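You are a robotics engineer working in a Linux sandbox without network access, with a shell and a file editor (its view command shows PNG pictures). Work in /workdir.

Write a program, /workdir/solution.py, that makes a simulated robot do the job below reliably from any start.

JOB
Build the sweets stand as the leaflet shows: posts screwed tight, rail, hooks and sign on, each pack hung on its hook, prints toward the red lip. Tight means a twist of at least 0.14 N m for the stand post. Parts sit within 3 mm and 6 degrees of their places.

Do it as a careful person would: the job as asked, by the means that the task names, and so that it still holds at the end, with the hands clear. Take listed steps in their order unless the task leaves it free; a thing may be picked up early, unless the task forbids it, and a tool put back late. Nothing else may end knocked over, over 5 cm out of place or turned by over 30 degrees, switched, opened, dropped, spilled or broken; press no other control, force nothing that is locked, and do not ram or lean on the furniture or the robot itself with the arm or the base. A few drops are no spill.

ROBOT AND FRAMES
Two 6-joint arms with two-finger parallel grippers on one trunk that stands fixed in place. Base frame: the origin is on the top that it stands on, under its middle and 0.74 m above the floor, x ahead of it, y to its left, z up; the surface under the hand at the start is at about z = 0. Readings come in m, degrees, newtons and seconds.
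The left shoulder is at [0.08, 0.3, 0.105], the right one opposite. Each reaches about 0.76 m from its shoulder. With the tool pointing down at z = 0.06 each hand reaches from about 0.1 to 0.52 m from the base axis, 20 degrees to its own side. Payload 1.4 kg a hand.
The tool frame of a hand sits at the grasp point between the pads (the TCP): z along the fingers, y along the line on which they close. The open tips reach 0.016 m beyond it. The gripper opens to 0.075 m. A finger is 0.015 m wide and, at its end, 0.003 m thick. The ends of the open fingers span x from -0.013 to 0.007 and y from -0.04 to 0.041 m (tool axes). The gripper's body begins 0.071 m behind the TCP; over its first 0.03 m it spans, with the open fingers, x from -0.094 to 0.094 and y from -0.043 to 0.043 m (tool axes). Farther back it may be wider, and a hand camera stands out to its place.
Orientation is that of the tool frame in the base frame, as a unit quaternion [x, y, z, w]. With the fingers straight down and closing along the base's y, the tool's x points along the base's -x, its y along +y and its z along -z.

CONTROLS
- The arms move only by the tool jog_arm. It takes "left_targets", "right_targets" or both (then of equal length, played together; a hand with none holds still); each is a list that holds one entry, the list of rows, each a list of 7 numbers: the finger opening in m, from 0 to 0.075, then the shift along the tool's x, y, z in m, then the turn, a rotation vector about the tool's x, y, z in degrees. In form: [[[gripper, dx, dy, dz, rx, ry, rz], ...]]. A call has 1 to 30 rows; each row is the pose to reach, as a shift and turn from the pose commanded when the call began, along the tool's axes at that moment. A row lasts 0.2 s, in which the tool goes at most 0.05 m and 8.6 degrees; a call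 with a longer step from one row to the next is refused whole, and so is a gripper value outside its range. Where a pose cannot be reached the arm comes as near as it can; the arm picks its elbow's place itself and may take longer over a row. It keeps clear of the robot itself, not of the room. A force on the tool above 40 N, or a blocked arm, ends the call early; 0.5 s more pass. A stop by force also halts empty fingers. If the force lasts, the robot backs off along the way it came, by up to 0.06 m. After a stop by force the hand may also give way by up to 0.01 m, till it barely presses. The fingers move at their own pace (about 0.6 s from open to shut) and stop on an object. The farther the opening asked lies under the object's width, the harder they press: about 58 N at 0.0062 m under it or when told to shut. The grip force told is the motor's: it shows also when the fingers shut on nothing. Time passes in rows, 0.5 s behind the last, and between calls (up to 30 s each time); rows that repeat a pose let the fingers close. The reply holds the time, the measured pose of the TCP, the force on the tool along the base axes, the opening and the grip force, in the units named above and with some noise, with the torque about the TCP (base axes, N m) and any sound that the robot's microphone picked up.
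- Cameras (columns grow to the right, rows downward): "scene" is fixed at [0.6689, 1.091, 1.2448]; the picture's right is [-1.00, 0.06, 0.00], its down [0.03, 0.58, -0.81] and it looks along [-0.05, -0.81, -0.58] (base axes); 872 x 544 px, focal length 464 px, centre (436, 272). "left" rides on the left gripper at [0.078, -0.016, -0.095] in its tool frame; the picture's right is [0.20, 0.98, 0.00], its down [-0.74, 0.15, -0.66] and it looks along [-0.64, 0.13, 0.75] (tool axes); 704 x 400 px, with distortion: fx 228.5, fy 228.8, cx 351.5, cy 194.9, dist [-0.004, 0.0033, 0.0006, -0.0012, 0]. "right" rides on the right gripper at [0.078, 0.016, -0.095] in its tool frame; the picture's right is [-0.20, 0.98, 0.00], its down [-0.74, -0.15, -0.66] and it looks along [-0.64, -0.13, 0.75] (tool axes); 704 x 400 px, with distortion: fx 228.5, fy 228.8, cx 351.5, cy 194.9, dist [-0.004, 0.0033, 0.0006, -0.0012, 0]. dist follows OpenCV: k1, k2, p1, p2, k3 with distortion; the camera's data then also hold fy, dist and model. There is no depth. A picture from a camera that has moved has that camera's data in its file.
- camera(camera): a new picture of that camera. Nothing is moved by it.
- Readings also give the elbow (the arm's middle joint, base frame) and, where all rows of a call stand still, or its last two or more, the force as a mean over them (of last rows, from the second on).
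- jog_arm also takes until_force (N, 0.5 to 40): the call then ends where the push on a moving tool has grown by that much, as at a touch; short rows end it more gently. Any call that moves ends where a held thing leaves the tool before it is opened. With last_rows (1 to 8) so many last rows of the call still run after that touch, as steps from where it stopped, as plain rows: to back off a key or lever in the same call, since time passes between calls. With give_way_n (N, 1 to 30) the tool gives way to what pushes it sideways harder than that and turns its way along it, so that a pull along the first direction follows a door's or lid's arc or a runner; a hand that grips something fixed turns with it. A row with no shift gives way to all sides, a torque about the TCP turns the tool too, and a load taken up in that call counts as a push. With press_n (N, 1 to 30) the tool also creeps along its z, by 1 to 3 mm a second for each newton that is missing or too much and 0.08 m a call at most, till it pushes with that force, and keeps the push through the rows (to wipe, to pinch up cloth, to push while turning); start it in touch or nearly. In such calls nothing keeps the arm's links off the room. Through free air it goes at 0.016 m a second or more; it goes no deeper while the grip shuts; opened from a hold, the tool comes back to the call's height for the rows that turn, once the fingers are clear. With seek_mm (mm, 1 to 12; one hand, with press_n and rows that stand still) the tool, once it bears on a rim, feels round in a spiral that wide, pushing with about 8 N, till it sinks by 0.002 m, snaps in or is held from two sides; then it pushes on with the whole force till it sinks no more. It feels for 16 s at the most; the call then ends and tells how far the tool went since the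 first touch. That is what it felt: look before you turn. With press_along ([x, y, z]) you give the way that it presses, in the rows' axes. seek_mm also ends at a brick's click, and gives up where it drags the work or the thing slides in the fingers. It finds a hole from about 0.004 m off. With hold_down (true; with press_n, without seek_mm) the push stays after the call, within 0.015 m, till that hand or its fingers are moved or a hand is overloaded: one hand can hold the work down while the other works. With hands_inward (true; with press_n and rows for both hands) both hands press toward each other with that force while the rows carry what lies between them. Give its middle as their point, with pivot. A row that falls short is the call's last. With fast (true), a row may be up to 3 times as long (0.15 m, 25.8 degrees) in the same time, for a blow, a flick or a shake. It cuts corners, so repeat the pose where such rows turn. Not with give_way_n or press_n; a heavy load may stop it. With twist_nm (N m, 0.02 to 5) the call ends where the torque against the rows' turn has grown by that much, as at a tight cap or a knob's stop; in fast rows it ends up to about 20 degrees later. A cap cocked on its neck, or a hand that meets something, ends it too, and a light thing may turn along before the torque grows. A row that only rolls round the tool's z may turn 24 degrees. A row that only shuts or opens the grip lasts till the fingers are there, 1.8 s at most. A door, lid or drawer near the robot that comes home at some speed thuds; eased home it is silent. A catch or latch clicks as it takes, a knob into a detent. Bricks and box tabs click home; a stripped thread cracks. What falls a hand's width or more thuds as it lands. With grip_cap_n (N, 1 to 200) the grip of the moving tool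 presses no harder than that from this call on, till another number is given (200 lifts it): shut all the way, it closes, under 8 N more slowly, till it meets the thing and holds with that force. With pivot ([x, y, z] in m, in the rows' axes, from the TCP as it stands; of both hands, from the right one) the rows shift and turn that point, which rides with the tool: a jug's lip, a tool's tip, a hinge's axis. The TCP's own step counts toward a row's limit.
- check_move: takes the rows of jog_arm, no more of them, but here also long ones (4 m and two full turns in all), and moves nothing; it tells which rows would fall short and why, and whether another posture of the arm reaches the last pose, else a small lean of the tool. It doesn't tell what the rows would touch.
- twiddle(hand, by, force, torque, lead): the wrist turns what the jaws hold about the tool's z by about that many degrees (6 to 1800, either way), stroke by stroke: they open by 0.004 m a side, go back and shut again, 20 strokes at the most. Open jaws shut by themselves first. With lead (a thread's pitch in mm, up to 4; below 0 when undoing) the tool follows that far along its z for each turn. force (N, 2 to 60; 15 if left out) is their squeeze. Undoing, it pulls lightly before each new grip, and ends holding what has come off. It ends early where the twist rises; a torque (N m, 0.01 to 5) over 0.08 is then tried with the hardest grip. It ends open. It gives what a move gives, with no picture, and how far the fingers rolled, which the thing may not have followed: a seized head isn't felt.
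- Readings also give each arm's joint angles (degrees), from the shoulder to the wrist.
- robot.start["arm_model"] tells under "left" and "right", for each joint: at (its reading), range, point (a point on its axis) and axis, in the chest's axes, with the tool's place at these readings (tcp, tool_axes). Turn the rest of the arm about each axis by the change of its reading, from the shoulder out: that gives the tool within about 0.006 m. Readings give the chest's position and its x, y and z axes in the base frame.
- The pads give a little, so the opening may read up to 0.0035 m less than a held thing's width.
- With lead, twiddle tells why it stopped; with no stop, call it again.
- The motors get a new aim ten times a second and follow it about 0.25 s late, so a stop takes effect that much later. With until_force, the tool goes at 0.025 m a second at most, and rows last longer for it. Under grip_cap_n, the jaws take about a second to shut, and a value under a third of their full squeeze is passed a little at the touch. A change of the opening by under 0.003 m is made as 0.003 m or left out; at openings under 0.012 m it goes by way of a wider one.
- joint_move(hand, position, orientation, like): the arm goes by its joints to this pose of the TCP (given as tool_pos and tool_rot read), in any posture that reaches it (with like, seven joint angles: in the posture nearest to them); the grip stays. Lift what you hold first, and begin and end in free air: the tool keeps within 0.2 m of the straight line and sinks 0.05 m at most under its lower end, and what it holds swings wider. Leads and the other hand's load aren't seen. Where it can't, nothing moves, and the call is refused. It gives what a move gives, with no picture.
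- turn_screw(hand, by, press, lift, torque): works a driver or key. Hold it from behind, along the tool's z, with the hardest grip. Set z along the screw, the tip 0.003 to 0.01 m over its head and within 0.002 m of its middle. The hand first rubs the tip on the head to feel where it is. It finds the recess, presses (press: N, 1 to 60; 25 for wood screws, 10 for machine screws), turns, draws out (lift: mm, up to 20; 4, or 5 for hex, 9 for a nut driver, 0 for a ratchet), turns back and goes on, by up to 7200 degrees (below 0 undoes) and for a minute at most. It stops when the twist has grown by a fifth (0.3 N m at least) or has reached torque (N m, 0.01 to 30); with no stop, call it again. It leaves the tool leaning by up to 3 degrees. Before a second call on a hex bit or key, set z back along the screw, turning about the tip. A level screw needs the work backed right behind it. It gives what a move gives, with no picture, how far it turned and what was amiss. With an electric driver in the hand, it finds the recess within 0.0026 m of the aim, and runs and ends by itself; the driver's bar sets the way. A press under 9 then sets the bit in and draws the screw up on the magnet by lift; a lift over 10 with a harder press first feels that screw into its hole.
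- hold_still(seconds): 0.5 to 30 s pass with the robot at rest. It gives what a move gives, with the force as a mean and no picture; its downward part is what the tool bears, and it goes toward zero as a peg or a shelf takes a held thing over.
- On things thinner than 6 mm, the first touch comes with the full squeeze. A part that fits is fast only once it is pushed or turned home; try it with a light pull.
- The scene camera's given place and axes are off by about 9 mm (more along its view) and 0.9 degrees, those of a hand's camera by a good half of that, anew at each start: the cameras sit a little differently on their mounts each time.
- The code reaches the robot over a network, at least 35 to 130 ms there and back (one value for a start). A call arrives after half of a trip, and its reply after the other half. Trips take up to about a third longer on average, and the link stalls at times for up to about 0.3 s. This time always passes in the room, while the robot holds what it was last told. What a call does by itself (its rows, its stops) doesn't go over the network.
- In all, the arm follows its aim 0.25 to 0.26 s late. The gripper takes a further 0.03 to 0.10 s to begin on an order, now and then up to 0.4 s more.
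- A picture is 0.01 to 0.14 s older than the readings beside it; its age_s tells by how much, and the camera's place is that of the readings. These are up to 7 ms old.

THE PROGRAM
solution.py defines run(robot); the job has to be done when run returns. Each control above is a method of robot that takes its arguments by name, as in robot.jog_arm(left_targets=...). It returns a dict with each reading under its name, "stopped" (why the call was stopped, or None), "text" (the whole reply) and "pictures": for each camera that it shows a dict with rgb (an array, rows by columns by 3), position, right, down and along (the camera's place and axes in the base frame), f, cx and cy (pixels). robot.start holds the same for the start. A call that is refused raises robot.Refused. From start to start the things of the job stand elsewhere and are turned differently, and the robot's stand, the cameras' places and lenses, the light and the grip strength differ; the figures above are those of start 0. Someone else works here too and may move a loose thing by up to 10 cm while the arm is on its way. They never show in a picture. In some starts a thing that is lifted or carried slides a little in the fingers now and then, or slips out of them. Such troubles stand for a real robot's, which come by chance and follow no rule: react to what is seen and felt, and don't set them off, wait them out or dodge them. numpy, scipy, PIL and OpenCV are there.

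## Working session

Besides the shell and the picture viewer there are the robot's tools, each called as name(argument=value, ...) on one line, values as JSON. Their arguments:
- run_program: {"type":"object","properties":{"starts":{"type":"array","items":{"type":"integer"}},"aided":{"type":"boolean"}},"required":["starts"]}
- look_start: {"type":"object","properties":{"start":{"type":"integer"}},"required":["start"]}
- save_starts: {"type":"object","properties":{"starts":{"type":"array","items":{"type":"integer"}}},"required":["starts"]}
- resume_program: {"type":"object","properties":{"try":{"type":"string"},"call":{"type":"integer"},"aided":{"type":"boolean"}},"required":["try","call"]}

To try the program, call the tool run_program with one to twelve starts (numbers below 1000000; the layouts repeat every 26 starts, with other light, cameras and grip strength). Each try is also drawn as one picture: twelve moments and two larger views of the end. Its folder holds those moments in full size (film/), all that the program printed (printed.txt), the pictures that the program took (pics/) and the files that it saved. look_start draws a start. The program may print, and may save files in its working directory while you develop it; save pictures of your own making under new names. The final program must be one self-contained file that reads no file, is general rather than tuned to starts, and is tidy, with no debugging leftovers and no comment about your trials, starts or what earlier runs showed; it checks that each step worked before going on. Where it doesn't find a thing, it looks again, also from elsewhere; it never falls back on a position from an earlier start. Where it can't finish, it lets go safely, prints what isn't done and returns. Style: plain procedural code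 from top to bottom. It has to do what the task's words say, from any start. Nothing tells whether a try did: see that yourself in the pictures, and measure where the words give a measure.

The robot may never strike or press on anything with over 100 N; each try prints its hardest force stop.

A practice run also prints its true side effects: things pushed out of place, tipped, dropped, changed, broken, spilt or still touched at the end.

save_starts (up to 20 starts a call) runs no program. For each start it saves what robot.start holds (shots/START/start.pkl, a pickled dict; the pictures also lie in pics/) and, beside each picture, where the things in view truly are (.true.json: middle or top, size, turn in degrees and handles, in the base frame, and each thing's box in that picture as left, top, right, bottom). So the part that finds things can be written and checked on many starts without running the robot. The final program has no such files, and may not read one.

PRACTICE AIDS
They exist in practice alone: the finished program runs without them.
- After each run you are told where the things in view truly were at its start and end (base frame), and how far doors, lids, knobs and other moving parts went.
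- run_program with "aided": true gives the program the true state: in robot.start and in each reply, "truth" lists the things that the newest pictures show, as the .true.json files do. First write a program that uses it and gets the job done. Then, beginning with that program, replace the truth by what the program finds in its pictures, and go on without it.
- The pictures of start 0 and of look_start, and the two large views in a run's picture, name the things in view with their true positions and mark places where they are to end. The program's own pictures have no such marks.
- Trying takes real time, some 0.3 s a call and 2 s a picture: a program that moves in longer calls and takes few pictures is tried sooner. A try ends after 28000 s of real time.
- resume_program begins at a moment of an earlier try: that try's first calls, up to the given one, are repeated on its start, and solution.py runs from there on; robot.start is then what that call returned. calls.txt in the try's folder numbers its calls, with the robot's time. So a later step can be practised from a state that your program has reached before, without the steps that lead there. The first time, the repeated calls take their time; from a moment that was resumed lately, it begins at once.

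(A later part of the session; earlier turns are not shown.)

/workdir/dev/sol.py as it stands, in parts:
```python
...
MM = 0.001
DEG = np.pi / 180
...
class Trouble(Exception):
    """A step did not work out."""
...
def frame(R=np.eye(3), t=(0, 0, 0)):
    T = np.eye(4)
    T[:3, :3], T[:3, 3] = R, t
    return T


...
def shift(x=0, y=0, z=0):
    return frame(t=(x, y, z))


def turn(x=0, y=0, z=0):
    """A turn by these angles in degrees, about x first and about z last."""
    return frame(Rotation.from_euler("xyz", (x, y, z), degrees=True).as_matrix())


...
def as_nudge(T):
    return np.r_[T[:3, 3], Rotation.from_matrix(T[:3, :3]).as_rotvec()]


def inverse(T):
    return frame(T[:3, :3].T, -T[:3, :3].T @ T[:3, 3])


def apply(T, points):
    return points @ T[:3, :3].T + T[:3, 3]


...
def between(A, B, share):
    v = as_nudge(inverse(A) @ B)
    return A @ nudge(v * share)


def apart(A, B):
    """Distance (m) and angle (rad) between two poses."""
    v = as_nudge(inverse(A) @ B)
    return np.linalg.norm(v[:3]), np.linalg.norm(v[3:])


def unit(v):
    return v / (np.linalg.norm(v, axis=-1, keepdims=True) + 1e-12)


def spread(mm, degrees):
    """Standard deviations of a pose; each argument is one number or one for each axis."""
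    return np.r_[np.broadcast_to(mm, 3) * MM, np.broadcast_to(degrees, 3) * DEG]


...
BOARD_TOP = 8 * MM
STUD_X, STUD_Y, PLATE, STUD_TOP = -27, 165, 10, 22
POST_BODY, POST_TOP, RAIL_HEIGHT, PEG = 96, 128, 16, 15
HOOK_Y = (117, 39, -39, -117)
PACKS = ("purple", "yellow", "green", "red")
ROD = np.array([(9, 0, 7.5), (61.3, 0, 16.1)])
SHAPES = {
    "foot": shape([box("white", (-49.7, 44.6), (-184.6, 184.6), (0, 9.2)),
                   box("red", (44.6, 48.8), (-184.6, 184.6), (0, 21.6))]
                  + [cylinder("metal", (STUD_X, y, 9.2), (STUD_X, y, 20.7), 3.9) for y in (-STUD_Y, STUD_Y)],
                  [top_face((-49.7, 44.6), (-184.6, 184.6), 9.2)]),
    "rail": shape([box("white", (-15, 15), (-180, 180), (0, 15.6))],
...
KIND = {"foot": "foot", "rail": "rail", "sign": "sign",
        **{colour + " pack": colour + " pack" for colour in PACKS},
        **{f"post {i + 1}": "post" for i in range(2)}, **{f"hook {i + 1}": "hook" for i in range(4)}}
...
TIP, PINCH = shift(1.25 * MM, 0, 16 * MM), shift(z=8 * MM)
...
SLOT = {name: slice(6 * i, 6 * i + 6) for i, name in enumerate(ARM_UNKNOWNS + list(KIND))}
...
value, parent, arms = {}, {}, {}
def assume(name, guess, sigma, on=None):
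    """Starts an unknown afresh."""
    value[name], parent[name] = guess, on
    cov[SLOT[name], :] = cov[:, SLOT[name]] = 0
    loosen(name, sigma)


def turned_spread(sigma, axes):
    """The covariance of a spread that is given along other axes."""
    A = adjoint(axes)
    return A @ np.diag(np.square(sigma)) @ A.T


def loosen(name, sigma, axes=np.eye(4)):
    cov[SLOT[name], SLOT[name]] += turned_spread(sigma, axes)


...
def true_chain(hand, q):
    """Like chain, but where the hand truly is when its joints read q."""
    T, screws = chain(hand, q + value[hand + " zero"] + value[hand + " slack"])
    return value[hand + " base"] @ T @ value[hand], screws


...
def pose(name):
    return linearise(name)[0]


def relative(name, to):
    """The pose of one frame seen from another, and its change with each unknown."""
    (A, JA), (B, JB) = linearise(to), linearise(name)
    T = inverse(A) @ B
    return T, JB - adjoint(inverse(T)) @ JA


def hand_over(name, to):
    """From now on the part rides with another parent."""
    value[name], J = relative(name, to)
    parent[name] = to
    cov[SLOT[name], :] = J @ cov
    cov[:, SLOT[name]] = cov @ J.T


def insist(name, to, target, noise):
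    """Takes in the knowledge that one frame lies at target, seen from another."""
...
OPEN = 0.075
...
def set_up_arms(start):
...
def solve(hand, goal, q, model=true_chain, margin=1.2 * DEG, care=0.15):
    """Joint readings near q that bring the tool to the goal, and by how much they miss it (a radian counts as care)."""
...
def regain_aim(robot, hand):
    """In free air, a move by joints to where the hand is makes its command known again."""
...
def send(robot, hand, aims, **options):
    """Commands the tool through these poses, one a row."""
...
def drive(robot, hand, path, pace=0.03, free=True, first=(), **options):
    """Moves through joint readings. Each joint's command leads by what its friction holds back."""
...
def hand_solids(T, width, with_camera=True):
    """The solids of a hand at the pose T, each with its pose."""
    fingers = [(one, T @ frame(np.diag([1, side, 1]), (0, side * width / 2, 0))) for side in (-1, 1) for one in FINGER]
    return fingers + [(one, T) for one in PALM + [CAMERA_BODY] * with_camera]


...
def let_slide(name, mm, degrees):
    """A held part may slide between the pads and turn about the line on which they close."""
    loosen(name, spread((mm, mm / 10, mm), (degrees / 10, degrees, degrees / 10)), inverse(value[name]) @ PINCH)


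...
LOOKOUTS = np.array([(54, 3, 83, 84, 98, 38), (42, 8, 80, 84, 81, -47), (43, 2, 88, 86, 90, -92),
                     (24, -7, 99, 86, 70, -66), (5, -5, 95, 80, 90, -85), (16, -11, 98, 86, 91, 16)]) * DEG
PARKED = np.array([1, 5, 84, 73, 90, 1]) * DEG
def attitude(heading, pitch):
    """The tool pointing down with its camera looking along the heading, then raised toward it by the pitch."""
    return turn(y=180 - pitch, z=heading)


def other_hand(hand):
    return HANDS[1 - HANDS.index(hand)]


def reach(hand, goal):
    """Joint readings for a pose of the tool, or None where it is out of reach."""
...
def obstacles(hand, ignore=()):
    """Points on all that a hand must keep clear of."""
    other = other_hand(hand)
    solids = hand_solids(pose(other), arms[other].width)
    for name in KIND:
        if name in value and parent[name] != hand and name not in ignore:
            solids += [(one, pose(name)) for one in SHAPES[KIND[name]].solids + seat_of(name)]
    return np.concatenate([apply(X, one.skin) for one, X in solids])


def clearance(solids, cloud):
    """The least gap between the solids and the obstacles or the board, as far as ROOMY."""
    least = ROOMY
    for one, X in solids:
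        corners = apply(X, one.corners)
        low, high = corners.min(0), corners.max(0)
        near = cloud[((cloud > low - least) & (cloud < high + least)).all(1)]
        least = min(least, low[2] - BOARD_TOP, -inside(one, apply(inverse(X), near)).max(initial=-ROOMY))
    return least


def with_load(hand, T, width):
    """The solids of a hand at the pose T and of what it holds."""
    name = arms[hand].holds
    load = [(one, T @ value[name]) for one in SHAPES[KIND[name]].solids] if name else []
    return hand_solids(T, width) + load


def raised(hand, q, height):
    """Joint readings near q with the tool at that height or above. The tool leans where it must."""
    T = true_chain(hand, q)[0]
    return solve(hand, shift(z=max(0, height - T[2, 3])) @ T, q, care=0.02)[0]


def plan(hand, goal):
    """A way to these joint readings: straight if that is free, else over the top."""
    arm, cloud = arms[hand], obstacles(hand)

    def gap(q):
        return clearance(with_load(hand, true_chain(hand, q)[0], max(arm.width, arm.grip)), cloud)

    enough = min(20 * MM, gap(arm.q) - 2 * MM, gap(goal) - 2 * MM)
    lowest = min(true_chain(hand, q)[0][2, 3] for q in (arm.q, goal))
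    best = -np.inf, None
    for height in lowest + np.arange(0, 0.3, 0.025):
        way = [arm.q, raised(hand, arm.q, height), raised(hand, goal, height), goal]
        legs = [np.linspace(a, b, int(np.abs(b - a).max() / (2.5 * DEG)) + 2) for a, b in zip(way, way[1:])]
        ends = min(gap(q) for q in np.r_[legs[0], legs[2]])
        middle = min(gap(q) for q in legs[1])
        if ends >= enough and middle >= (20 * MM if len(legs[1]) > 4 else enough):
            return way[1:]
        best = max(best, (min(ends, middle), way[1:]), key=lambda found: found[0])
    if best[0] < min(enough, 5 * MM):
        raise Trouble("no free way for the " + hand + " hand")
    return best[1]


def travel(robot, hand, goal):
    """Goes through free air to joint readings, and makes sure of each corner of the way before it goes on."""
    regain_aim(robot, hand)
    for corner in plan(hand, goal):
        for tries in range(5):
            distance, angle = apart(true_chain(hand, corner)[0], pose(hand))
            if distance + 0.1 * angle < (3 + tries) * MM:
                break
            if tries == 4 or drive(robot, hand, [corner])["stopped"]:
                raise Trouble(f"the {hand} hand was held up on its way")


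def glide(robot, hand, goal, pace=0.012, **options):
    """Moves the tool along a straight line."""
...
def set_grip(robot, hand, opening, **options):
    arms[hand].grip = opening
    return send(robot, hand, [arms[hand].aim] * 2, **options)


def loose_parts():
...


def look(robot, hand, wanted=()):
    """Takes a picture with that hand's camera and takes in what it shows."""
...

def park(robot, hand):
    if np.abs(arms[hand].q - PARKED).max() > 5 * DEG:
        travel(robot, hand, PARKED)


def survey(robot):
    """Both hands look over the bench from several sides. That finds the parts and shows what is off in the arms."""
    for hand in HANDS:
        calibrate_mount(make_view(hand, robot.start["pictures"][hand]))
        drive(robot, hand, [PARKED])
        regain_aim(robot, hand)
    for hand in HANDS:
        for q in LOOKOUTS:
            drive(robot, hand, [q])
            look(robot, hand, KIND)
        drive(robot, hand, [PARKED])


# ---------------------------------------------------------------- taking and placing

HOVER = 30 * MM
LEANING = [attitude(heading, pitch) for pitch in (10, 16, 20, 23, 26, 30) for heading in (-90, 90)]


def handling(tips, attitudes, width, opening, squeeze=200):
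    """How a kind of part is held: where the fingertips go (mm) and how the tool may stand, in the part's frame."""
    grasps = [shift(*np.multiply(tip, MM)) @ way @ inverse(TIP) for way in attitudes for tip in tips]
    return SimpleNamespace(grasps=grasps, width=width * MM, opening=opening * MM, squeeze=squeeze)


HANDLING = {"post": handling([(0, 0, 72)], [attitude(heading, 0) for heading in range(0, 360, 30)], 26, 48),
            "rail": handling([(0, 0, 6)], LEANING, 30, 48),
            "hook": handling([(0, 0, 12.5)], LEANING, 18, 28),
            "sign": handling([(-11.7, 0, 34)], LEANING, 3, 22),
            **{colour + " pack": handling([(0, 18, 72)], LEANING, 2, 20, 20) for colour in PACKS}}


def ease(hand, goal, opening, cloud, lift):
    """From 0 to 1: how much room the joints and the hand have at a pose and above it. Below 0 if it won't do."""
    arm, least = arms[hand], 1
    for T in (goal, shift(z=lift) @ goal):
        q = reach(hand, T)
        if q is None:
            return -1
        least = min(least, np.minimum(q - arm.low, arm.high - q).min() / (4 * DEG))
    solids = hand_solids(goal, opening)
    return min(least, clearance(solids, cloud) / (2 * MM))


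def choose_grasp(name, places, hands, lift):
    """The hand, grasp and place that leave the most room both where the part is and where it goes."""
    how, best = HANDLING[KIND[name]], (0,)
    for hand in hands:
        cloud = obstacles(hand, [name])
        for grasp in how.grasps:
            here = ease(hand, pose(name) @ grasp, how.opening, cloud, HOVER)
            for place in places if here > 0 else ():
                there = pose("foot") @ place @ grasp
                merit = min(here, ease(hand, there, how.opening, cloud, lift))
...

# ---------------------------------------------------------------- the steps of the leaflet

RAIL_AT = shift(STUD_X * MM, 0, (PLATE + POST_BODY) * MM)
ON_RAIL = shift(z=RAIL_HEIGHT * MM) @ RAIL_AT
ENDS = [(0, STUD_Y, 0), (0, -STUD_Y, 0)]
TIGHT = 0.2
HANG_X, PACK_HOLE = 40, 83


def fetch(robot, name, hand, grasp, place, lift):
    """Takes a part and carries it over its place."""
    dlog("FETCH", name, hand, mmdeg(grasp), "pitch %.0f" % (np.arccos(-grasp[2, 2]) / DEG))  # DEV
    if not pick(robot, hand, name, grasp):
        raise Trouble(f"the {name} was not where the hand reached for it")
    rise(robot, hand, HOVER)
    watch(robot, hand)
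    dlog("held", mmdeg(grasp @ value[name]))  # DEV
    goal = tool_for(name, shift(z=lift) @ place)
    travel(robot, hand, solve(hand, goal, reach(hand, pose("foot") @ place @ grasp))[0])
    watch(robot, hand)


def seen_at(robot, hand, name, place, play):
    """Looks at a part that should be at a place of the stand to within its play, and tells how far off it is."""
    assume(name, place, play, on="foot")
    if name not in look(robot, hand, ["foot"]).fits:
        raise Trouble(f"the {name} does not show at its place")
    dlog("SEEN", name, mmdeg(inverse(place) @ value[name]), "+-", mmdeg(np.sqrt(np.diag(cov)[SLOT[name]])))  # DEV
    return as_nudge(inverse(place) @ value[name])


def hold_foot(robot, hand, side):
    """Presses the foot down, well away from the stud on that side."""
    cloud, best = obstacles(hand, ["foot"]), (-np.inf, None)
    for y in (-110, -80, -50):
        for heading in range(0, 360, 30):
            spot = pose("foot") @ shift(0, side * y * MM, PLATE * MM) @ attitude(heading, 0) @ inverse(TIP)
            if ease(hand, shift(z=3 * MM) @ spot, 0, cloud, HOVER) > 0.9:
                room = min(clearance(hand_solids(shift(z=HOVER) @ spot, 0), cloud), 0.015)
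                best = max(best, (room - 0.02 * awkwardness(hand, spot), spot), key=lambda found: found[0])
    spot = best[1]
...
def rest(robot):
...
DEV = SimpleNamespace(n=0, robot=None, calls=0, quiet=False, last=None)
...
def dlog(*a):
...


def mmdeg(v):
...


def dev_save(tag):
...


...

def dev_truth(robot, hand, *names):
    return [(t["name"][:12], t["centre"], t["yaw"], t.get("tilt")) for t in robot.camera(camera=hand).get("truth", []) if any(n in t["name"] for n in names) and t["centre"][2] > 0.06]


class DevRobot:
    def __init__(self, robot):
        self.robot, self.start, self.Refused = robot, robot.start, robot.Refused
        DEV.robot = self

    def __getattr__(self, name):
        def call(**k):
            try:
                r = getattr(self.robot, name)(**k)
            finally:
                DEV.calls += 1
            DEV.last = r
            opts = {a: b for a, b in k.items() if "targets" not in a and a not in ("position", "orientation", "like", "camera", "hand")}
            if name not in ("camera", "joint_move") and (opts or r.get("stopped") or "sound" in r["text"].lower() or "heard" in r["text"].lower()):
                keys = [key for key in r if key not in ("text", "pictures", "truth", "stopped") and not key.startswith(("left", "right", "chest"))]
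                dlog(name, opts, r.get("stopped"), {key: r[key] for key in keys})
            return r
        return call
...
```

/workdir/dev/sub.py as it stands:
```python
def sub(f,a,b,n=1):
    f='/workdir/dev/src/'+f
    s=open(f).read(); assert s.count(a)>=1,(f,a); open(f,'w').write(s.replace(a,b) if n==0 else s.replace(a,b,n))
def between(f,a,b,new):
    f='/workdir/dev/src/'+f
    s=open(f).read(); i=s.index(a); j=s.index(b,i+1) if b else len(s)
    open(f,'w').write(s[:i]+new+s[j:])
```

View /workdir/v/a.png

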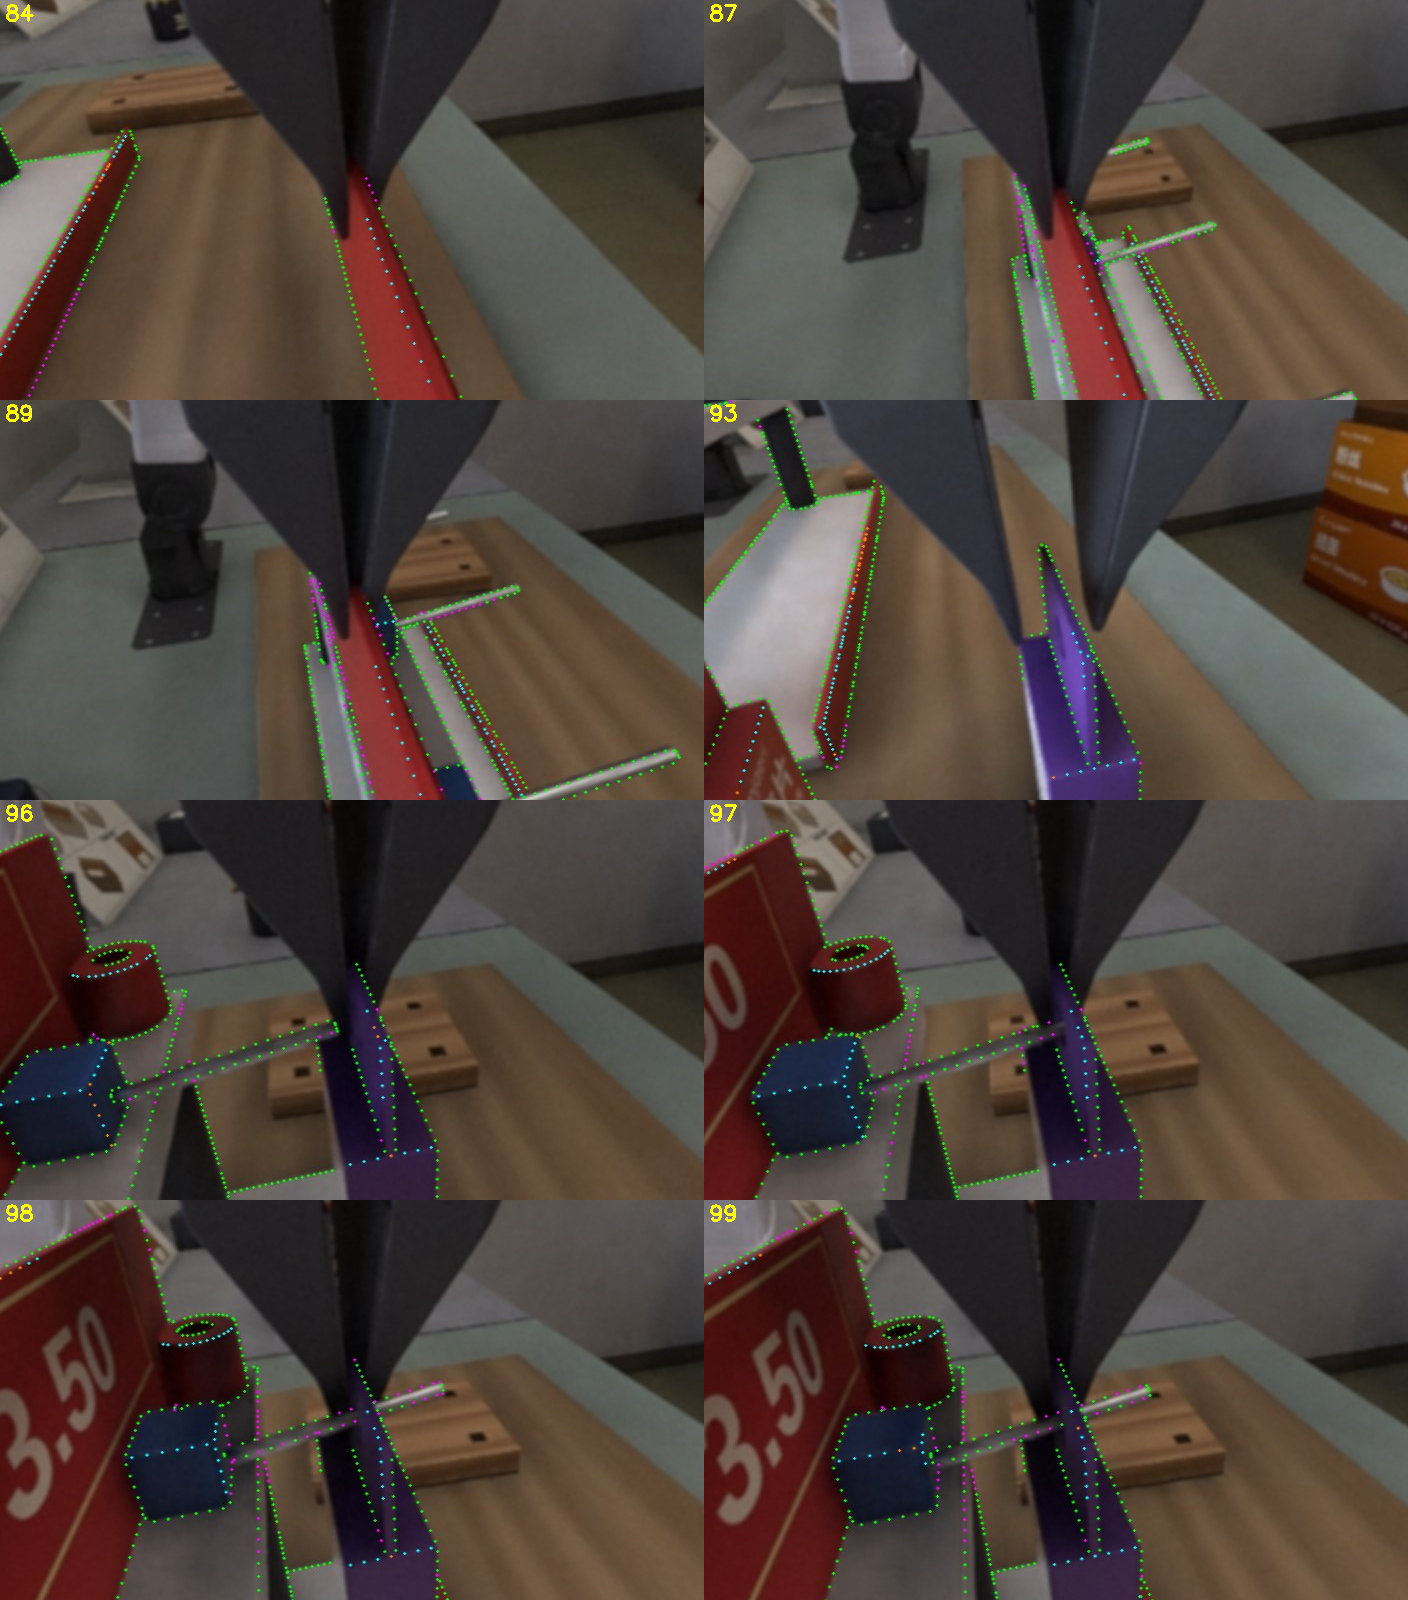

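```bash
cd /workdir/dev; cp -r src src_bak1; python - <<'EOF'
from sub import *
between('60_moves.py','def plan(','def travel(','''def room_at(hand, q, cloud):
    arm = arms[hand]
    return clearance(with_load(hand, true_chain(hand, q)[0], max(arm.width, arm.grip)), cloud)


def plan(hand, goal):
    """A way to these joint readings: straight if that is free, else over the top."""
    arm, cloud = arms[hand], obstacles(hand)
    enough = min(20 * MM, room_at(hand, arm.q, cloud) - 2 * MM, room_at(hand, goal, cloud) - 2 * MM)
    lowest = min(true_chain(hand, q)[0][2, 3] for q in (arm.q, goal))
    best = -np.inf, None
    for height in lowest + np.arange(0, 0.3, 0.025):
        way = [arm.q, raised(hand, arm.q, height), raised(hand, goal, height), goal]
        legs = [np.linspace(a, b, int(np.abs(b - a).max() / (2.5 * DEG)) + 2) for a, b in zip(way, way[1:])]
        ends = min(room_at(hand, q, cloud) for q in np.r_[legs[0], legs[2]])
        middle = min(room_at(hand, q, cloud) for q in legs[1])
        if ends >= enough and middle >= (20 * MM if len(legs[1]) > 4 else enough):
            return way[1:]
        best = max(best, (min(ends, middle), way[1:]), key=lambda found: found[0])
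    dlog("tight way", best[0], enough)  # DEV
    if best[0] < min(enough, 5 * MM):
        raise Trouble(f"there is no free way for the {hand} hand")
    return best[1]


''')
between('60_moves.py','def park(','def survey(','''def park(robot, hand):
    if np.abs(arms[hand].q - PARKED).max() > 5 * DEG:
        travel(robot, hand, PARKED)


def views_around(robot, wanted):
    """Pictures from one lookout after another, taken by the hands that are free."""
    for hand in sorted(HANDS, key=lambda hand: np.abs(arms[hand].q - PARKED).max() < 5 * DEG):
        if arms[hand].holds:
            continue
        for q in LOOKOUTS[[1, 2, 0, 3, 4, 5]]:
            cloud = obstacles(hand)
            q = next((high for high in (raised(hand, q, height) for height in (0, 0.2, 0.24))
                      if room_at(hand, high, cloud) > 25 * MM), None)
            if q is not None:
                travel(robot, hand, q)
                yield look(robot, hand, wanted)
        park(robot, hand)


''')
open('src/70_handling.py','w').write('''# ---------------------------------------------------------------- taking and placing

HOVER = 30 * MM
LEANING = [attitude(heading, pitch) for pitch in (10, 16, 20, 23, 26, 30) for heading in (-90, 90)]


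def handling(tips, attitudes, width, opening, squeeze=200):
    """How a kind of part is held: where the fingertips go (mm) and how the tool may stand, in the part's frame."""
    grasps = [shift(*np.multiply(tip, MM)) @ way @ inverse(TIP) for way in attitudes for tip in tips]
    return SimpleNamespace(grasps=grasps, width=width * MM, opening=opening * MM, squeeze=squeeze)


HANDLING = {"post": handling([(0, 0, 72)], [attitude(heading, 0) for heading in range(0, 360, 30)], 26, 48),
            "rail": handling([(0, 0, 6)], LEANING, 30, 48),
            "hook": handling([(0, 0, 12.5)], LEANING, 18, 28),
            "sign": handling([(-11.7, 0, 34)], LEANING, 3, 22),
            **{colour + " pack": handling([(0, 18, 72)], LEANING, 3, 20, 20) for colour in PACKS}}
blocked = []


def ease(hand, goal, opening, cloud, lift):
    """From 0 to 1: how much room the joints and the hand have at a pose and above it. 0 if it won't do."""
    arm, least = arms[hand], 1
    for T in (goal, shift(z=lift) @ goal):
        q = reach(hand, T)
        if q is None:
            return 0
        least = min(least, np.minimum(q - arm.low, arm.high - q).min() / (4 * DEG))
    solids = hand_solids(goal, opening)
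    room = min(clearance(solids, cloud, board=False), clearance(solids, cloud) * 3)
    return min(least, np.interp(room, (MM, 3 * MM, 10 * MM), (0, 0.6, 1)))


def awkwardness(hand, T):
    """From 0 to about 1: how far the tool stands from the shoulder, leans, and looks away from the bench's middle."""
    outward = T[:3, 3] - apply(arms[hand].chest, arms[hand].points[0])
    inward = unit(np.array([0.3, 0, T[2, 3]]) - T[:3, 3])
    return np.linalg.norm(outward[:2]) + (1 + T[2, 2]) + 0.1 * (1 + T[:3, 0] @ inward)


def merit(hand, goal, opening, cloud, lift):
    return ease(hand, goal, opening, cloud, lift) * (1 - 0.25 * awkwardness(hand, goal))


def choose_grasp(names, places, lift):
    """The part, hand, grasp and place that leave the most room both where the part is and where it goes."""
    how, options = HANDLING[KIND[names[0]]], []
    for hand in HANDS:
        clouds = {name: obstacles(hand, [name, other_hand(hand)]) for name in names}
        for grasp in how.grasps:
            here, name = max((merit(hand, pose(name) @ grasp, how.opening, clouds[name], HOVER)
                              * 0.5 ** sum(apart(pose(name) @ grasp, T)[1] < 2 * DEG for T, who in blocked if who == name),
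                              name) for name in names)
            options += [(here * merit(hand, pose("foot") @ place @ grasp, how.opening, clouds[name], lift),
                         name, hand, grasp, place) for place in places if here > 0]
    best = max(options, key=lambda option: option[0], default=[0])
    if best[0] <= 0:
        raise Trouble(f"no hand can bring the {KIND[names[0]]} to its place")
    return best[1:]


def forget(name):
    value.pop(name, None)
    parent[name] = None


def find(robot, kind):
    """The loose parts of a kind whose place is known. If there is none, the hands look around for one."""
    wanted = [name for name in loose_parts() if KIND[name] == kind]
    if not any(name in value for name in wanted):
        next((view for view in views_around(robot, wanted) if set(wanted) & set(view.fits)), None)
    if not any(name in value for name in wanted):
        raise Trouble(f"the {kind} is nowhere to be seen")
    return [name for name in wanted if name in value]


def check_still_there(robot, hand, name):
    """Looks whether a loose part lies where the hand is heading for."""
    aimed = pose(name)
    for doubt in (1, 3):
        loosen(name, spread((doubt, doubt, 0), (0, 0, 1.5 * doubt)), frame(aimed[:3, :3].T))
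        if name in look(robot, hand, [name]).fits or name not in value:
            break
    else:
        forget(name)
    if name not in value or apart(aimed, pose(name))[0] > 6 * MM or apart(aimed, pose(name))[1] > 8 * DEG:
        raise Trouble(f"the {name} is not where the hand reached for it")


def settle(robot, hand, goal, within=0.7 * MM):
    """Moves the fingertips to a pose, and tells by how much they still miss it."""
    for tries in range(6):
        glide(robot, hand, goal)
        miss = np.linalg.norm(apply(pose(hand), TIP[:3, 3]) - apply(goal, TIP[:3, 3]))
        if miss < within * (1 + 0.2 * tries) or (tries >= 2 and miss > 4 * MM):
            break
    return miss


def grips(hand, name):
    return -2 * MM < HANDLING[KIND[name]].width - arms[hand].width < min(4 * MM, HANDLING[KIND[name]].width - MM)


def pick(robot, hand, name, grasp):
    """Takes a loose part and lifts it."""
    how = HANDLING[KIND[name]]
    set_grip(robot, hand, how.opening)
    depth = SHAPES[KIND[name]].corners[:, 2].max() - apply(grasp, TIP[:3, 3])[2]
    travel(robot, hand, solve(hand, shift(z=depth + 15 * MM) @ pose(name) @ grasp, reach(hand, pose(name) @ grasp))[0])
    check_still_there(robot, hand, name)
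    settle(robot, hand, shift(z=depth + 3 * MM) @ pose(name) @ grasp, 1.5 * MM)
    check_still_there(robot, hand, name)
    glide(robot, hand, shift(z=3 * MM) @ pose(name) @ grasp)
    check_still_there(robot, hand, name)
    if settle(robot, hand, pose(name) @ grasp) > 2.5 * MM:
        blocked.append((pose(name) @ grasp, name))
        raise Trouble(f"the {hand} hand did not get down to the {name}")
    dlog("grasp off", mmdeg(inverse(pose(name) @ grasp) @ pose(hand)))  # DEV
    set_grip(robot, hand, 0, grip_cap_n=how.squeeze)
    dlog("width", arms[hand].width)  # DEV
    if not grips(hand, name):
        set_grip(robot, hand, how.opening)
        raise Trouble(f"the fingers missed the {name}")
    take_hold(hand, name, grasp)
    rise(robot, hand, HOVER)


def take_hold(hand, name, grasp):
    """The pads centre the part between them and turn it flat to them."""
    hand_over(name, hand)
    arms[hand].holds = name
    axes = grasp @ PINCH
    loosen(name, spread((0.4, 1.5, 0.3), (1.5, 0.5, 1.5)), axes)
    insist(name, hand, inverse(grasp), turned_spread(spread((50, 0.3, 50), (0.5, 50, 0.5)), axes))


def check_grip(hand):
    name = arms[hand].holds
    if not grips(hand, name):
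        arms[hand].holds = None
        forget(name)
        raise Trouble(f"the {name} has slipped out of the fingers")


def watch(robot, hand):
    """Looks at what the hand holds and at the stand."""
    name = arms[hand].holds
    check_grip(hand)
    for slide in (0.3, 6):
        let_slide(name, slide, slide)
        view = look(robot, hand, ["foot"])
        dlog("inhand", name, mmdeg(value[name]), dev_truth(robot, hand))  # DEV
        if name in view.fits:
            return view
    raise Trouble(f"the {name} is not in the hand as it should be")


def tool_for(name, place):
    """Where the tool has to be for the part that it holds to lie at a place of the stand."""
    return pose("foot") @ place @ inverse(value[name])


def fetch(robot, kind, places, lift):
    """Takes a part of a kind, unless a hand has one, and carries it over the best of its places."""
    hand = next((hand for hand in HANDS if arms[hand].holds), None)
    if hand is None:
        name, hand, grasp, place = choose_grasp(find(robot, kind), places, lift)
        dlog("FETCH", name, hand, mmdeg(grasp), "pitch %.0f" % (np.arccos(-grasp[2, 2]) / DEG))  # DEV
        park(robot, other_hand(hand))
        pick(robot, hand, name, grasp)
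        places = [place]
    name = arms[hand].holds
    watch(robot, hand)
    place = min(places, key=lambda place: solve(hand, tool_for(name, place), LOOKOUTS[1])[1])
    seed = reach(hand, tool_for(name, place))
    travel(robot, hand, solve(hand, tool_for(name, shift(z=lift) @ place), LOOKOUTS[1] if seed is None else seed)[0])
    watch(robot, hand)
    return name, hand, place


def offsets(name, place, points):
    """How far these points of the part (mm) lie from where they belong, in the stand's axes."""
    points = np.multiply(points, MM)
    return apply(relative(name, "foot")[0], points) - apply(place, points)


def line_up(robot, hand, place, points, within, along=2):
    """Brings the held part to a place until a picture shows its points in line with it."""
    name = arms[hand].holds

    def miss():
        off = np.abs(offsets(name, place, points))
        dlog("off", (offsets(name, place, points) / MM).round(1).tolist(), mmdeg(inverse(place) @ relative(name, "foot")[0]))  # DEV
        return max(off[:, along].max() / (2.5 * MM), np.linalg.norm(np.delete(off, along, 1), axis=1).max() / within)

    for allowed in (1, 1, 1.25, 1.5, 2):
        for _ in range(5):
            glide(robot, hand, tool_for(name, place))
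            check_grip(hand)
            if miss() < allowed:
                break
        watch(robot, hand)
        if miss() < 1.2 * allowed:
            return
    raise Trouble(f"the {name} does not get in line with its place")


def ease_in(robot, hand, place, distances, points, way=(0, 0, 1)):
    """Moves the held part toward a place step by step, and tells how far out (mm, along the way) it has stayed."""
    name, lagged = arms[hand].holds, False
    for distance in distances:
        glide(robot, hand, tool_for(name, shift(*np.multiply(way, distance * MM)) @ place), pace=0.004, free=False)
        check_grip(hand)
        out = offsets(name, place, points) @ way / MM
        dlog("ease", distance, (offsets(name, place, points) / MM).round(1).tolist(), arms[hand].force)  # DEV
        if out.mean() > distance + (3 if lagged else 5):
            break
        lagged = out.mean() > distance + 1.5
    return out.mean()


def seek(robot, hand):
    """Feels round for the hole under the held part, and pushes the part in."""
    reply = send(robot, hand, [arms[hand].aim] * 4, press_n=8, seek_mm=5, press_along=(-pose(hand)[2, :3]).tolist())
    dlog("seek", [v for k, v in reply.items() if "went" in k])  # DEV
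    regain_aim(robot, hand)
    check_grip(hand)


def let_go(robot, hand):
    """Opens the fingers. From now on the part rides with the stand."""
    arm = arms[hand]
    name, arm.holds = arm.holds, None
    hand_over(name, "foot")
    loosen(name, spread(1.5, 1.5))
    set_grip(robot, hand, HANDLING[KIND[name]].opening)


def rise(robot, hand, by):
    """Lifts the hand straight up as far as it can, and lets it lean for the rest."""
    start = pose(hand)
    for _ in range(3):
        way, done = [arms[hand].q], pose(hand)[2, 3] - start[2, 3]
        if done > by - 5 * MM:
            break
        for height in np.linspace(done, by, int((by - done) / 0.01) + 2)[1:]:
            way.append(solve(hand, shift(z=height) @ start, way[-1], care=0.05)[0])
        drive(robot, hand, way[1:], pace=0.008)
    regain_aim(robot, hand)
''')
sub('60_moves.py','''    other = other_hand(hand)
    solids = hand_solids(pose(other), arms[other].width)
''','''    other = other_hand(hand)
    solids = hand_solids(true_chain(other, PARKED)[0] if other in ignore else pose(other), arms[other].width)
''')
sub('60_moves.py','def clearance(solids, cloud):','def clearance(solids, cloud, board=True):')
sub('60_moves.py','least = min(least, low[2] - BOARD_TOP, -inside','least = min(least, low[2] - BOARD_TOP if board else least, -inside')
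open('src/80_job.py','w').write('''# ---------------------------------------------------------------- the steps of the leaflet

RAIL_AT = shift(STUD_X * MM, 0, (PLATE + POST_BODY) * MM)
ON_RAIL = shift(z=RAIL_HEIGHT * MM) @ RAIL_AT
ENDS = [(0, STUD_Y, 0), (0, -STUD_Y, 0)]
TIGHT = 0.2
HANG_X, PACK_HOLE, HOLE_PLAY = 40, 83, 3
HOOK_TIPPED = shift(9 * MM) @ turn(y=5) @ shift(-9 * MM)


def part_at(kind, place):
    """The part of that kind which has been put at a place of the stand, if any."""
    return next((name for name in KIND if KIND[name] == kind and parent.get(name) == "foot"
                 and apart(value[name], place)[0] < 20 * MM), None)


def seen_at(robot, hand, name, place, play):
    """Looks at a part that should be at a place of the stand to within its play, and tells how far off it is."""
    assume(name, place, play, on="foot")
    if name not in look(robot, hand, ["foot"]).fits:
        rise(robot, hand, HOVER)
        if not any(name in view.fits for view in views_around(robot, ["foot"])):
            forget(name)
            raise Trouble(f"the {name} is not at its place")
    dlog("SEEN", name, mmdeg(inverse(place) @ value[name]), "+-", mmdeg(np.sqrt(np.diag(cov)[SLOT[name]])))  # DEV
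    return as_nudge(inverse(place) @ value[name])


def hold_foot(robot, hand, side):
    """Presses the foot down, well away from the stud on that side."""
    cloud = obstacles(hand, ["foot"])
    spots = [shift(0, -side * y * MM, PLATE * MM) @ attitude(heading, 0) @ inverse(TIP)
             for y in (110, 80, 50) for heading in range(0, 360, 30)]
    merits = [merit(hand, pose("foot") @ spot, 0, cloud, HOVER)
              * clearance(hand_solids(pose("foot") @ shift(z=HOVER) @ spot, 0), cloud) for spot in spots]
    if max(merits) <= 0:
        raise Trouble("there is no room to hold the foot down")
    spot = spots[np.argmax(merits)]
    set_grip(robot, hand, 0, grip_cap_n=200)
    travel(robot, hand, solve(hand, pose("foot") @ shift(z=HOVER) @ spot, reach(hand, pose("foot") @ spot))[0])
    look(robot, hand, ["foot"])
    glide(robot, hand, pose("foot") @ shift(z=2 * MM) @ spot)
    send(robot, hand, [arms[hand].aim] * 8, press_n=12, hold_down=True)


def wrist_stroke(hand, axis):
    """Joint readings for the longest clockwise turn, up to half a turn, that the tool can make about an upright axis."""
    arm, cloud = arms[hand], obstacles(hand, KIND)
    x, y = -(inverse(axis) @ pose(hand))[:2, 0]
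    heading, sides = np.arctan2(y, x) / DEG, []
    for step in (6.5, -6.5):
        q, side = arm.q, []
        for i in range(1, 28):
            goal = axis @ attitude(heading + i * step, 0)
            q, miss = solve(hand, goal, q, margin=2.5 * DEG)
            if miss > 0.2 * MM or clearance(hand_solids(goal, OPEN), cloud) < 15 * MM:
                break
            side.append(q)
        sides.append(side)
    back = sides[0][:max(14, 27 - len(sides[1]))][::-1]
    return back, ([solve(hand, axis @ attitude(heading, 0), arm.q)[0]] + sides[1])[:28 - len(back)]


def screw_tight(robot, hand, name, stud):
    """Turns a post stroke by stroke, until it is seen to be down and has stopped the wrist twice in a row."""
    axis = pose("foot") @ stud @ shift(z=HANDLING["post"].grasps[0][2, 3] + 2 * MM)
    back, ahead = wrist_stroke(hand, axis)
    stroke, at, stops, stopped = back + ahead, len(back), 0, False
    if len(stroke) < 8:
        raise Trouble("there is no room to turn the " + name)
    for _ in range(2500 // int(6.5 * len(stroke))):
        regain_aim(robot, hand)
        drive(robot, hand, stroke[at::-1])
        assume(name, stud, spread((0.1, 0.1, 3), 0.1), on="foot")
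        down = name in look(robot, hand).fits and value[name][2, 3] < stud[2, 3] + 1.5 * MM
        stops = (stopped and down) * (1 + stops * (at < 5))
        dlog("stroke", at, len(stroke), stopped, mmdeg(inverse(stud) @ value[name]))  # DEV
        if stops == 2:
            return insist(name, "foot", stud, np.diag(spread(0.2, 0.1) ** 2))
        set_grip(robot, hand, 0, grip_cap_n=200)
        if not grips(hand, name):
            set_grip(robot, hand, HANDLING["post"].opening)
            forget(name)
            raise Trouble(f"the {name} is not on its stud")
        reply = drive(robot, hand, stroke[1:], free=False, first=[arms[hand].aim @ turn(z=3)], twist_nm=TIGHT)
        at, stopped = np.linalg.norm(np.array(stroke) - arms[hand].q, axis=1).argmin(), "torque" in (reply["stopped"] or "")
        set_grip(robot, hand, HANDLING["post"].opening)
    raise Trouble(f"the {name} does not get tight")


def reach_over(robot, name, height):
    """Brings an open hand over a part of the stand, ready to take it again."""
    how = HANDLING[KIND[name]]
    clouds = {hand: obstacles(hand, [name, other_hand(hand)]) for hand in HANDS}
    best, hand, grasp = max(((merit(hand, pose(name) @ grasp, how.opening, clouds[hand], 5 * MM), hand, grasp)
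                             for hand in HANDS for grasp in how.grasps), key=lambda option: option[0])
    if best <= 0:
        raise Trouble(f"no hand reaches the {name}")
    park(robot, other_hand(hand))
    set_grip(robot, hand, how.opening)
    travel(robot, hand, solve(hand, shift(z=height) @ pose(name) @ grasp, reach(hand, pose(name) @ grasp), care=0.05)[0])
    return hand, grasp


def fit_post(robot, side):
    stud = shift(STUD_X * MM, side * STUD_Y * MM, PLATE * MM)
    name = part_at("post", stud)
    if name:
        hand, grasp = reach_over(robot, name, 65 * MM)
        settle(robot, hand, pose(name) @ grasp, 1.5 * MM)
    else:
        name, hand, place = fetch(robot, "post", [stud @ turn(z=angle) for angle in range(0, 360, 30)], 25 * MM)
        line_up(robot, hand, shift(z=(STUD_TOP - PLATE + 3) * MM) @ place, [(0, 0, 0)], 0.7 * MM)
        if ease_in(robot, hand, place, (9, 6, 4), [(0, 0, 0)]) > 8:
            seek(robot, hand)
            if offsets(name, place, [(0, 0, 0)])[0, 2] > 8 * MM:
                raise Trouble(f"the {name} did not go onto its stud")
        let_go(robot, hand)
    hold_foot(robot, other_hand(hand), side)
    screw_tight(robot, hand, name, stud)
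    rise(robot, other_hand(hand), HOVER)
    rise(robot, hand, 2 * HOVER)


def lay_on_pins(robot, kind, places, mouth, back=0):
    """Lowers the rail or the sign onto both pins. The mouth is the height (mm) at which it may first touch."""
    name, hand, place = fetch(robot, kind, places, (mouth + 18) * MM)
    aim = shift(-back * MM) @ place
    line_up(robot, hand, shift(z=(mouth + 5) * MM) @ aim, ENDS, 1 * MM)
    dev_save("over" + kind)  # DEV
    if ease_in(robot, hand, aim, [mouth - 2, *range(mouth - 6, 0, -5), -1], ENDS) > 4:
        raise Trouble(f"the {name} did not go onto the pins")
    let_go(robot, hand)
    rise(robot, hand, 45 * MM)
    off = seen_at(robot, hand, name, place, spread((0.4, 0.4, 2), (1, 0.5, 0.15)))
    if off[2] + abs(off[3]) * STUD_Y * MM > 5 * MM:
        raise Trouble(f"the {name} is not down")
    insist(name, "foot", place, np.diag(spread((5, 5, 0.2), (0.05, 0.3, 5)) ** 2))


def fit_rail(robot):
    if not part_at("rail", RAIL_AT):
        lay_on_pins(robot, "rail", [RAIL_AT, RAIL_AT @ turn(z=180)], POST_TOP - POST_BODY)


def fit_sign(robot):
    if not part_at("sign", ON_RAIL):
        lay_on_pins(robot, "sign", [ON_RAIL], 18, back=0.7)


def fit_hook(robot, y):
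    place, peg = shift(y=y * MM) @ ON_RAIL, [(0, 0, -PEG)]
    name = part_at("hook", place)
    if name:
        hand = reach_over(robot, name, 20 * MM)[0]
    else:
        name, hand, _ = fetch(robot, "hook", [place], 30 * MM)
        line_up(robot, hand, shift(z=(PEG + 4) * MM) @ place, peg, 0.8 * MM)
        if ease_in(robot, hand, place, (13, 10, 6, 1.5), peg) > 6:
            seek(robot, hand)
            if offsets(name, place, peg)[0, 2] > 6 * MM:
                raise Trouble(f"the {name} did not go into its hole")
            glide(robot, hand, shift(z=2 * MM) @ pose(hand), free=False)
        let_go(robot, hand)
        rise(robot, hand, 20 * MM)
    for _ in range(4):
        off = seen_at(robot, hand, name, place, spread((0.4, 0.4, 3), (0.3, 0.5, 6)))
        if off[2] < 2.5 * MM and abs(off[5]) < 2.5 * DEG:
            return insist(name, "foot", place, np.diag(spread((5, 5, 0.2), 50) ** 2))
        value[name] = place
        hand, grasp = reach_over(robot, name, 20 * MM)
        settle(robot, hand, shift(z=9 * MM) @ pose(name) @ grasp)
        settle(robot, hand, shift(z=1 * MM) @ pose(name) @ grasp)
        set_grip(robot, hand, 0, grip_cap_n=20)
        set_grip(robot, hand, HANDLING["hook"].opening)
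        rise(robot, hand, 20 * MM)
    raise Trouble(f"the {name} does not sit straight")


def hang_pack(robot, kind, y):
    hook = part_at("hook", shift(y=y * MM) @ ON_RAIL)
    along, hole = unit(ROD[1] - ROD[0]), [(0, 0, PACK_HOLE)]
    on_rod = ROD[0] + along * (HANG_X - ROD[0, 0]) / along[0]
    tip = np.linalg.norm(ROD[1] - on_rod)

    def threaded(out):
        """The pack's pose with the rod's line through the middle of its hole, that far out from where it is to hang."""
        return shift(*apply(value[hook], (on_rod + out * along) * MM) - (0, 0, PACK_HOLE * MM))

    name, hand, _ = fetch(robot, kind, [threaded(tip + 22)], 0)
    try:
        line_up(robot, hand, threaded(tip + 6), hole, 0.9 * MM, along=0)
        line_up(robot, hand, threaded(tip + 5), hole, 0.9 * MM, along=0)
        dev_save("before" + name)  # DEV
        if ease_in(robot, hand, threaded(0), (tip, tip - 6), hole, along) > tip - 2.5 or hook not in watch(robot, hand).fits:
            raise Trouble(f"the rod did not go through the {name}")
        ease_in(robot, hand, threaded(0), (tip - 13, 1), hole, along)
        line_up(robot, hand, shift(z=-2 * MM) @ threaded(0), hole, 1 * MM)
    except Trouble:
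        if arms[hand].holds:
            ease_in(robot, hand, threaded(0), (tip + 22,), hole, along)
        raise
    let_go(robot, hand)
    rise(robot, hand, 45 * MM)
    value[hook] = value[hook] @ HOOK_TIPPED
    loosen(hook, spread(0.3, (0.5, 1.5, 1.5)))
    seen_at(robot, hand, name, shift(z=-HOLE_PLAY * MM) @ threaded(0), spread((3, 1.5, 1), (2, 3, 5)))


def clear_up(robot):
    """After a trouble: both hands go up, with whatever they still hold."""
    for hand in HANDS:
        if arms[hand].holds and not grips(hand, arms[hand].holds):
            forget(arms[hand].holds)
            arms[hand].holds = None
        if np.abs(arms[hand].q - PARKED).max() > 5 * DEG:
            rise(robot, hand, HOVER)


def put_down(robot, hand):
    """Lays what the hand holds on a free spot of the board."""
    name, cloud = arms[hand].holds, obstacles(hand)
    here = pose(hand)
    sunk = shift(z=BOARD_TOP + MM - apply(pose(name), SHAPES[KIND[name]].corners)[:, 2].min()) @ here
    goals = [shift(x - here[0, 3], y - here[1, 3]) @ sunk for x in (0.33, 0.37, 0.41) for y in np.arange(-0.3, 0.31, 0.05)]
    goal = max((goal for goal in goals if reach(hand, goal) is not None), default=None,
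               key=lambda goal: clearance(with_load(hand, goal, OPEN), cloud, board=False))
    if goal is not None:
        travel(robot, hand, solve(hand, shift(z=HOVER) @ goal, reach(hand, goal))[0])
        glide(robot, hand, goal, pace=0.005, free=False)
        let_go(robot, hand)
        hand_over(name, None)
        rise(robot, hand, 2 * HOVER)


def attempt(robot, step, *arguments, tries=5):
    for _ in range(tries):
        try:
            step(robot, *arguments)
            return True
        except (Trouble, robot.Refused) as trouble:
            print("Trying again:", trouble)
            dlog("TROUBLE", trouble, dev_truth(robot, "left", ""), dev_truth(robot, "right", ""))  # DEV
            dev_save(f"trouble{DEV.calls}")  # DEV
            clear_up(robot)
    return False


def withdraw(robot, hand):
    if arms[hand].holds:
        put_down(robot, hand)
    park(robot, hand)


STEPS = [("the left post", fit_post, 1), ("the right post", fit_post, -1), ("the rail", fit_rail),
         *[(f"the hook at {y} mm", fit_hook, y) for y in HOOK_Y[::-1]], ("the sign", fit_sign),
         *[(f"the {colour} pack", hang_pack, colour + " pack", y) for colour, y in zip(PACKS, HOOK_Y)]]


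def build(robot, steps):
    for done, (_, *step) in enumerate(steps):
        dev_save(f"step{len(STEPS) - len(steps) + done}")  # DEV
        if not attempt(robot, *step):
            print("Not done:", ", ".join(label for label, *_ in steps[done:]))
            break
    for hand in HANDS:
        attempt(robot, withdraw, hand, tries=2)


def run(robot):
    robot = DevRobot(robot)  # DEV
    set_up_arms(robot.start)
    survey(robot)
    build(robot, STEPS)
''')
between('90_dev.py','def dev_truth(','class DevRobot','''def dev_truth(robot, hand, *names):
    if not names:
        return [(t["name"][:9], t["centre"], t["yaw"], t.get("tilt")) for t in DEV.last.get("truth", []) if np.linalg.norm(np.subtract(t["centre"], pose(hand)[:3, 3])) < 0.075]
    return [(t["name"][:9], t["centre"], t["yaw"], t.get("tilt")) for t in robot.camera(camera=hand).get("truth", []) if any(n in t["name"] for n in names) and "leaf" not in t["name"]]


''')
EOF
./build.py; python -m pyflakes sol.py 2>/dev/null | head
```

```text
1618 lines
```

run_program(starts=[2,3], aided=true)

```text
start 2: the program ran to its end; ended at 1016 s after 723 calls; force stops 0; side effects: none; picture: runs/031_start2/film.png
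truly, at the start (base frame, m): hook rail middle [0.325, -0.034, 0.016], turned 89.0 degrees; header sign middle [0.4, -0.034, 0.037], turned 91.0 degrees; display hook middle [0.362, 0.211, 0.028], turned 90.0 degrees; haw flakes pack middle [0.27, -0.279, 0.056], turned 94.0 degrees; display hook middle [0.362, 0.266, 0.028], turned 90.0 degrees; mint drops pack middle [0.355, -0.369, 0.056], turned 87.0 degrees; ginger candy pack middle [0.27, -0.369, 0.056], turned 92.0 degrees; display hook middle [0.277, 0.266, 0.028], turned 90.0 degrees; plum candy pack middle [0.355, -0.279, 0.056], turned 85.0 degrees; stand post middle [0.17, -0.279, 0.072], turned 89.0 degrees; stand post middle [0.17, 0.211, 0.072], turned 90.0 degrees; hook block middle [0.293, 0.238, 0.017], turned 90.0 degrees; spice box middle [0.355, 0.517, 0.035], turned 87.0 degrees; sesame paste jar middle [0.235, 0.52, 0.033], turned 94.0 degrees; sweets stand board middle [0.285, -0.034, 0.004], turned 90.0 degrees; stand foot middle [0.225, -0.034, 0.019], turned 90.0 degrees
truly, at the end (base frame, m): hook rail middle [0.197, -0.034, 0.122], turned 90.0 degrees; header sign middle [0.197, -0.034, 0.159], turned 90.0 degrees; haw flakes pack middle [0.238, -0.151, 0.101], turned 90.0 degrees; display hook middle [0.225, -0.073, 0.13], turned 90.0 degrees; mint drops pack middle [0.238, -0.073, 0.102], turned 90.0 degrees; display hook middle [0.225, 0.005, 0.13], turned 90.0 degrees; ginger candy pack middle [0.237, 0.004, 0.102], turned 90.0 degrees; plum candy pack middle [0.238, 0.082, 0.102], turned 90.0 degrees; stand post middle [0.197, 0.13, 0.082], turned 101.0 degrees; hook block middle [0.292, 0.238, 0.017], turned 90.0 degrees; spice box middle [0.355, 0.517, 0.035], turned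 87.0 degrees; sesame paste jar middle [0.235, 0.52, 0.033], turned 94.0 degrees; sweets stand board middle [0.285, -0.035, 0.004], turned 90.0 degrees; stand foot middle [0.224, -0.035, 0.019], turned 90.0 degrees; tea box middle [0.365, 0.62, 0.038], turned 96.0 degrees; chilli paste jar middle [0.245, 0.62, 0.037], turned 86.0 degrees
Trying again: the left hand was held up on its way
Trying again: the left hand was held up on its way
Trying again: the left hand was held up on its way
Trying again: the left hand was held up on its way
Trying again: the left hand was held up on its way
Trying again: the left hand was held up on its way
Trying again: the left hand was held up on its way
Trying again: the right hand was held up on its way
Trying again: the rod did not go through the purple pack
Trying again: the rod did not go through the purple pack
Trying again: the rod did not go through the purple pack

start 3: the program ran to its end; ended at 839 s after 560 calls; force stops 0; side effects: none; picture: runs/031_start3/film.png
truly, at the start (base frame, m): hook rail middle [0.325, -0.034, 0.016], turned 89.0 degrees; header sign middle [0.4, -0.034, 0.037], turned 91.0 degrees; display hook middle [0.362, 0.211, 0.028], turned 90.0 degrees; haw flakes pack middle [0.27, -0.279, 0.056], turned 94.0 degrees; display hook middle [0.362, 0.266, 0.028], turned 90.0 degrees; mint drops pack middle [0.355, -0.369, 0.056], turned 87.0 degrees; display hook middle [0.277, 0.211, 0.028], turned 90.0 degrees; ginger candy pack middle [0.27, -0.369, 0.056], turned 92.0 degrees; display hook middle [0.277, 0.266, 0.028], turned 90.0 degrees; plum candy pack middle [0.355, -0.279, 0.056], turned 85.0 degrees; stand post middle [0.17, -0.279, 0.072], turned 90.0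 degrees; stand post middle [0.17, 0.211, 0.072], turned 90.0 degrees; hook block middle [0.293, 0.238, 0.017], turned 90.0 degrees; spice box middle [0.355, 0.517, 0.035], turned 87.0 degrees; sesame paste jar middle [0.235, 0.52, 0.033], turned 94.0 degrees; sweets stand board middle [0.285, -0.034, 0.004], turned 90.0 degrees
truly, at the end (base frame, m): hook rail middle [0.198, -0.034, 0.122], turned 90.0 degrees; header sign middle [0.197, -0.035, 0.159], turned 90.0 degrees; display hook middle [0.226, 0.083, 0.13], turned 90.0 degrees; haw flakes pack middle [0.24, -0.151, 0.101], turned 90.0 degrees; display hook middle [0.226, -0.073, 0.13], turned 90.0 degrees; mint drops pack middle [0.239, -0.073, 0.101], turned 90.0 degrees; display hook middle [0.226, 0.005, 0.13], turned 90.0 degrees; ginger candy pack middle [0.238, 0.004, 0.102], turned 91.0 degrees; display hook middle [0.226, -0.151, 0.13], turned 90.0 degrees; stand post middle [0.198, -0.2, 0.082], turned 91.0 degrees; stand post middle [0.197, 0.13, 0.082], turned 107.0 degrees; hook block middle [0.292, 0.238, 0.017], turned 90.0 degrees; spice box middle [0.355, 0.517, 0.035], turned 87.0 degrees; sesame paste jar middle [0.235, 0.52, 0.033], turned 94.0 degrees; sweets stand board middle [0.285, -0.035, 0.004], turned 90.0 degrees; stand foot middle [0.224, -0.035, 0.019], turned 90.0 degrees
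```

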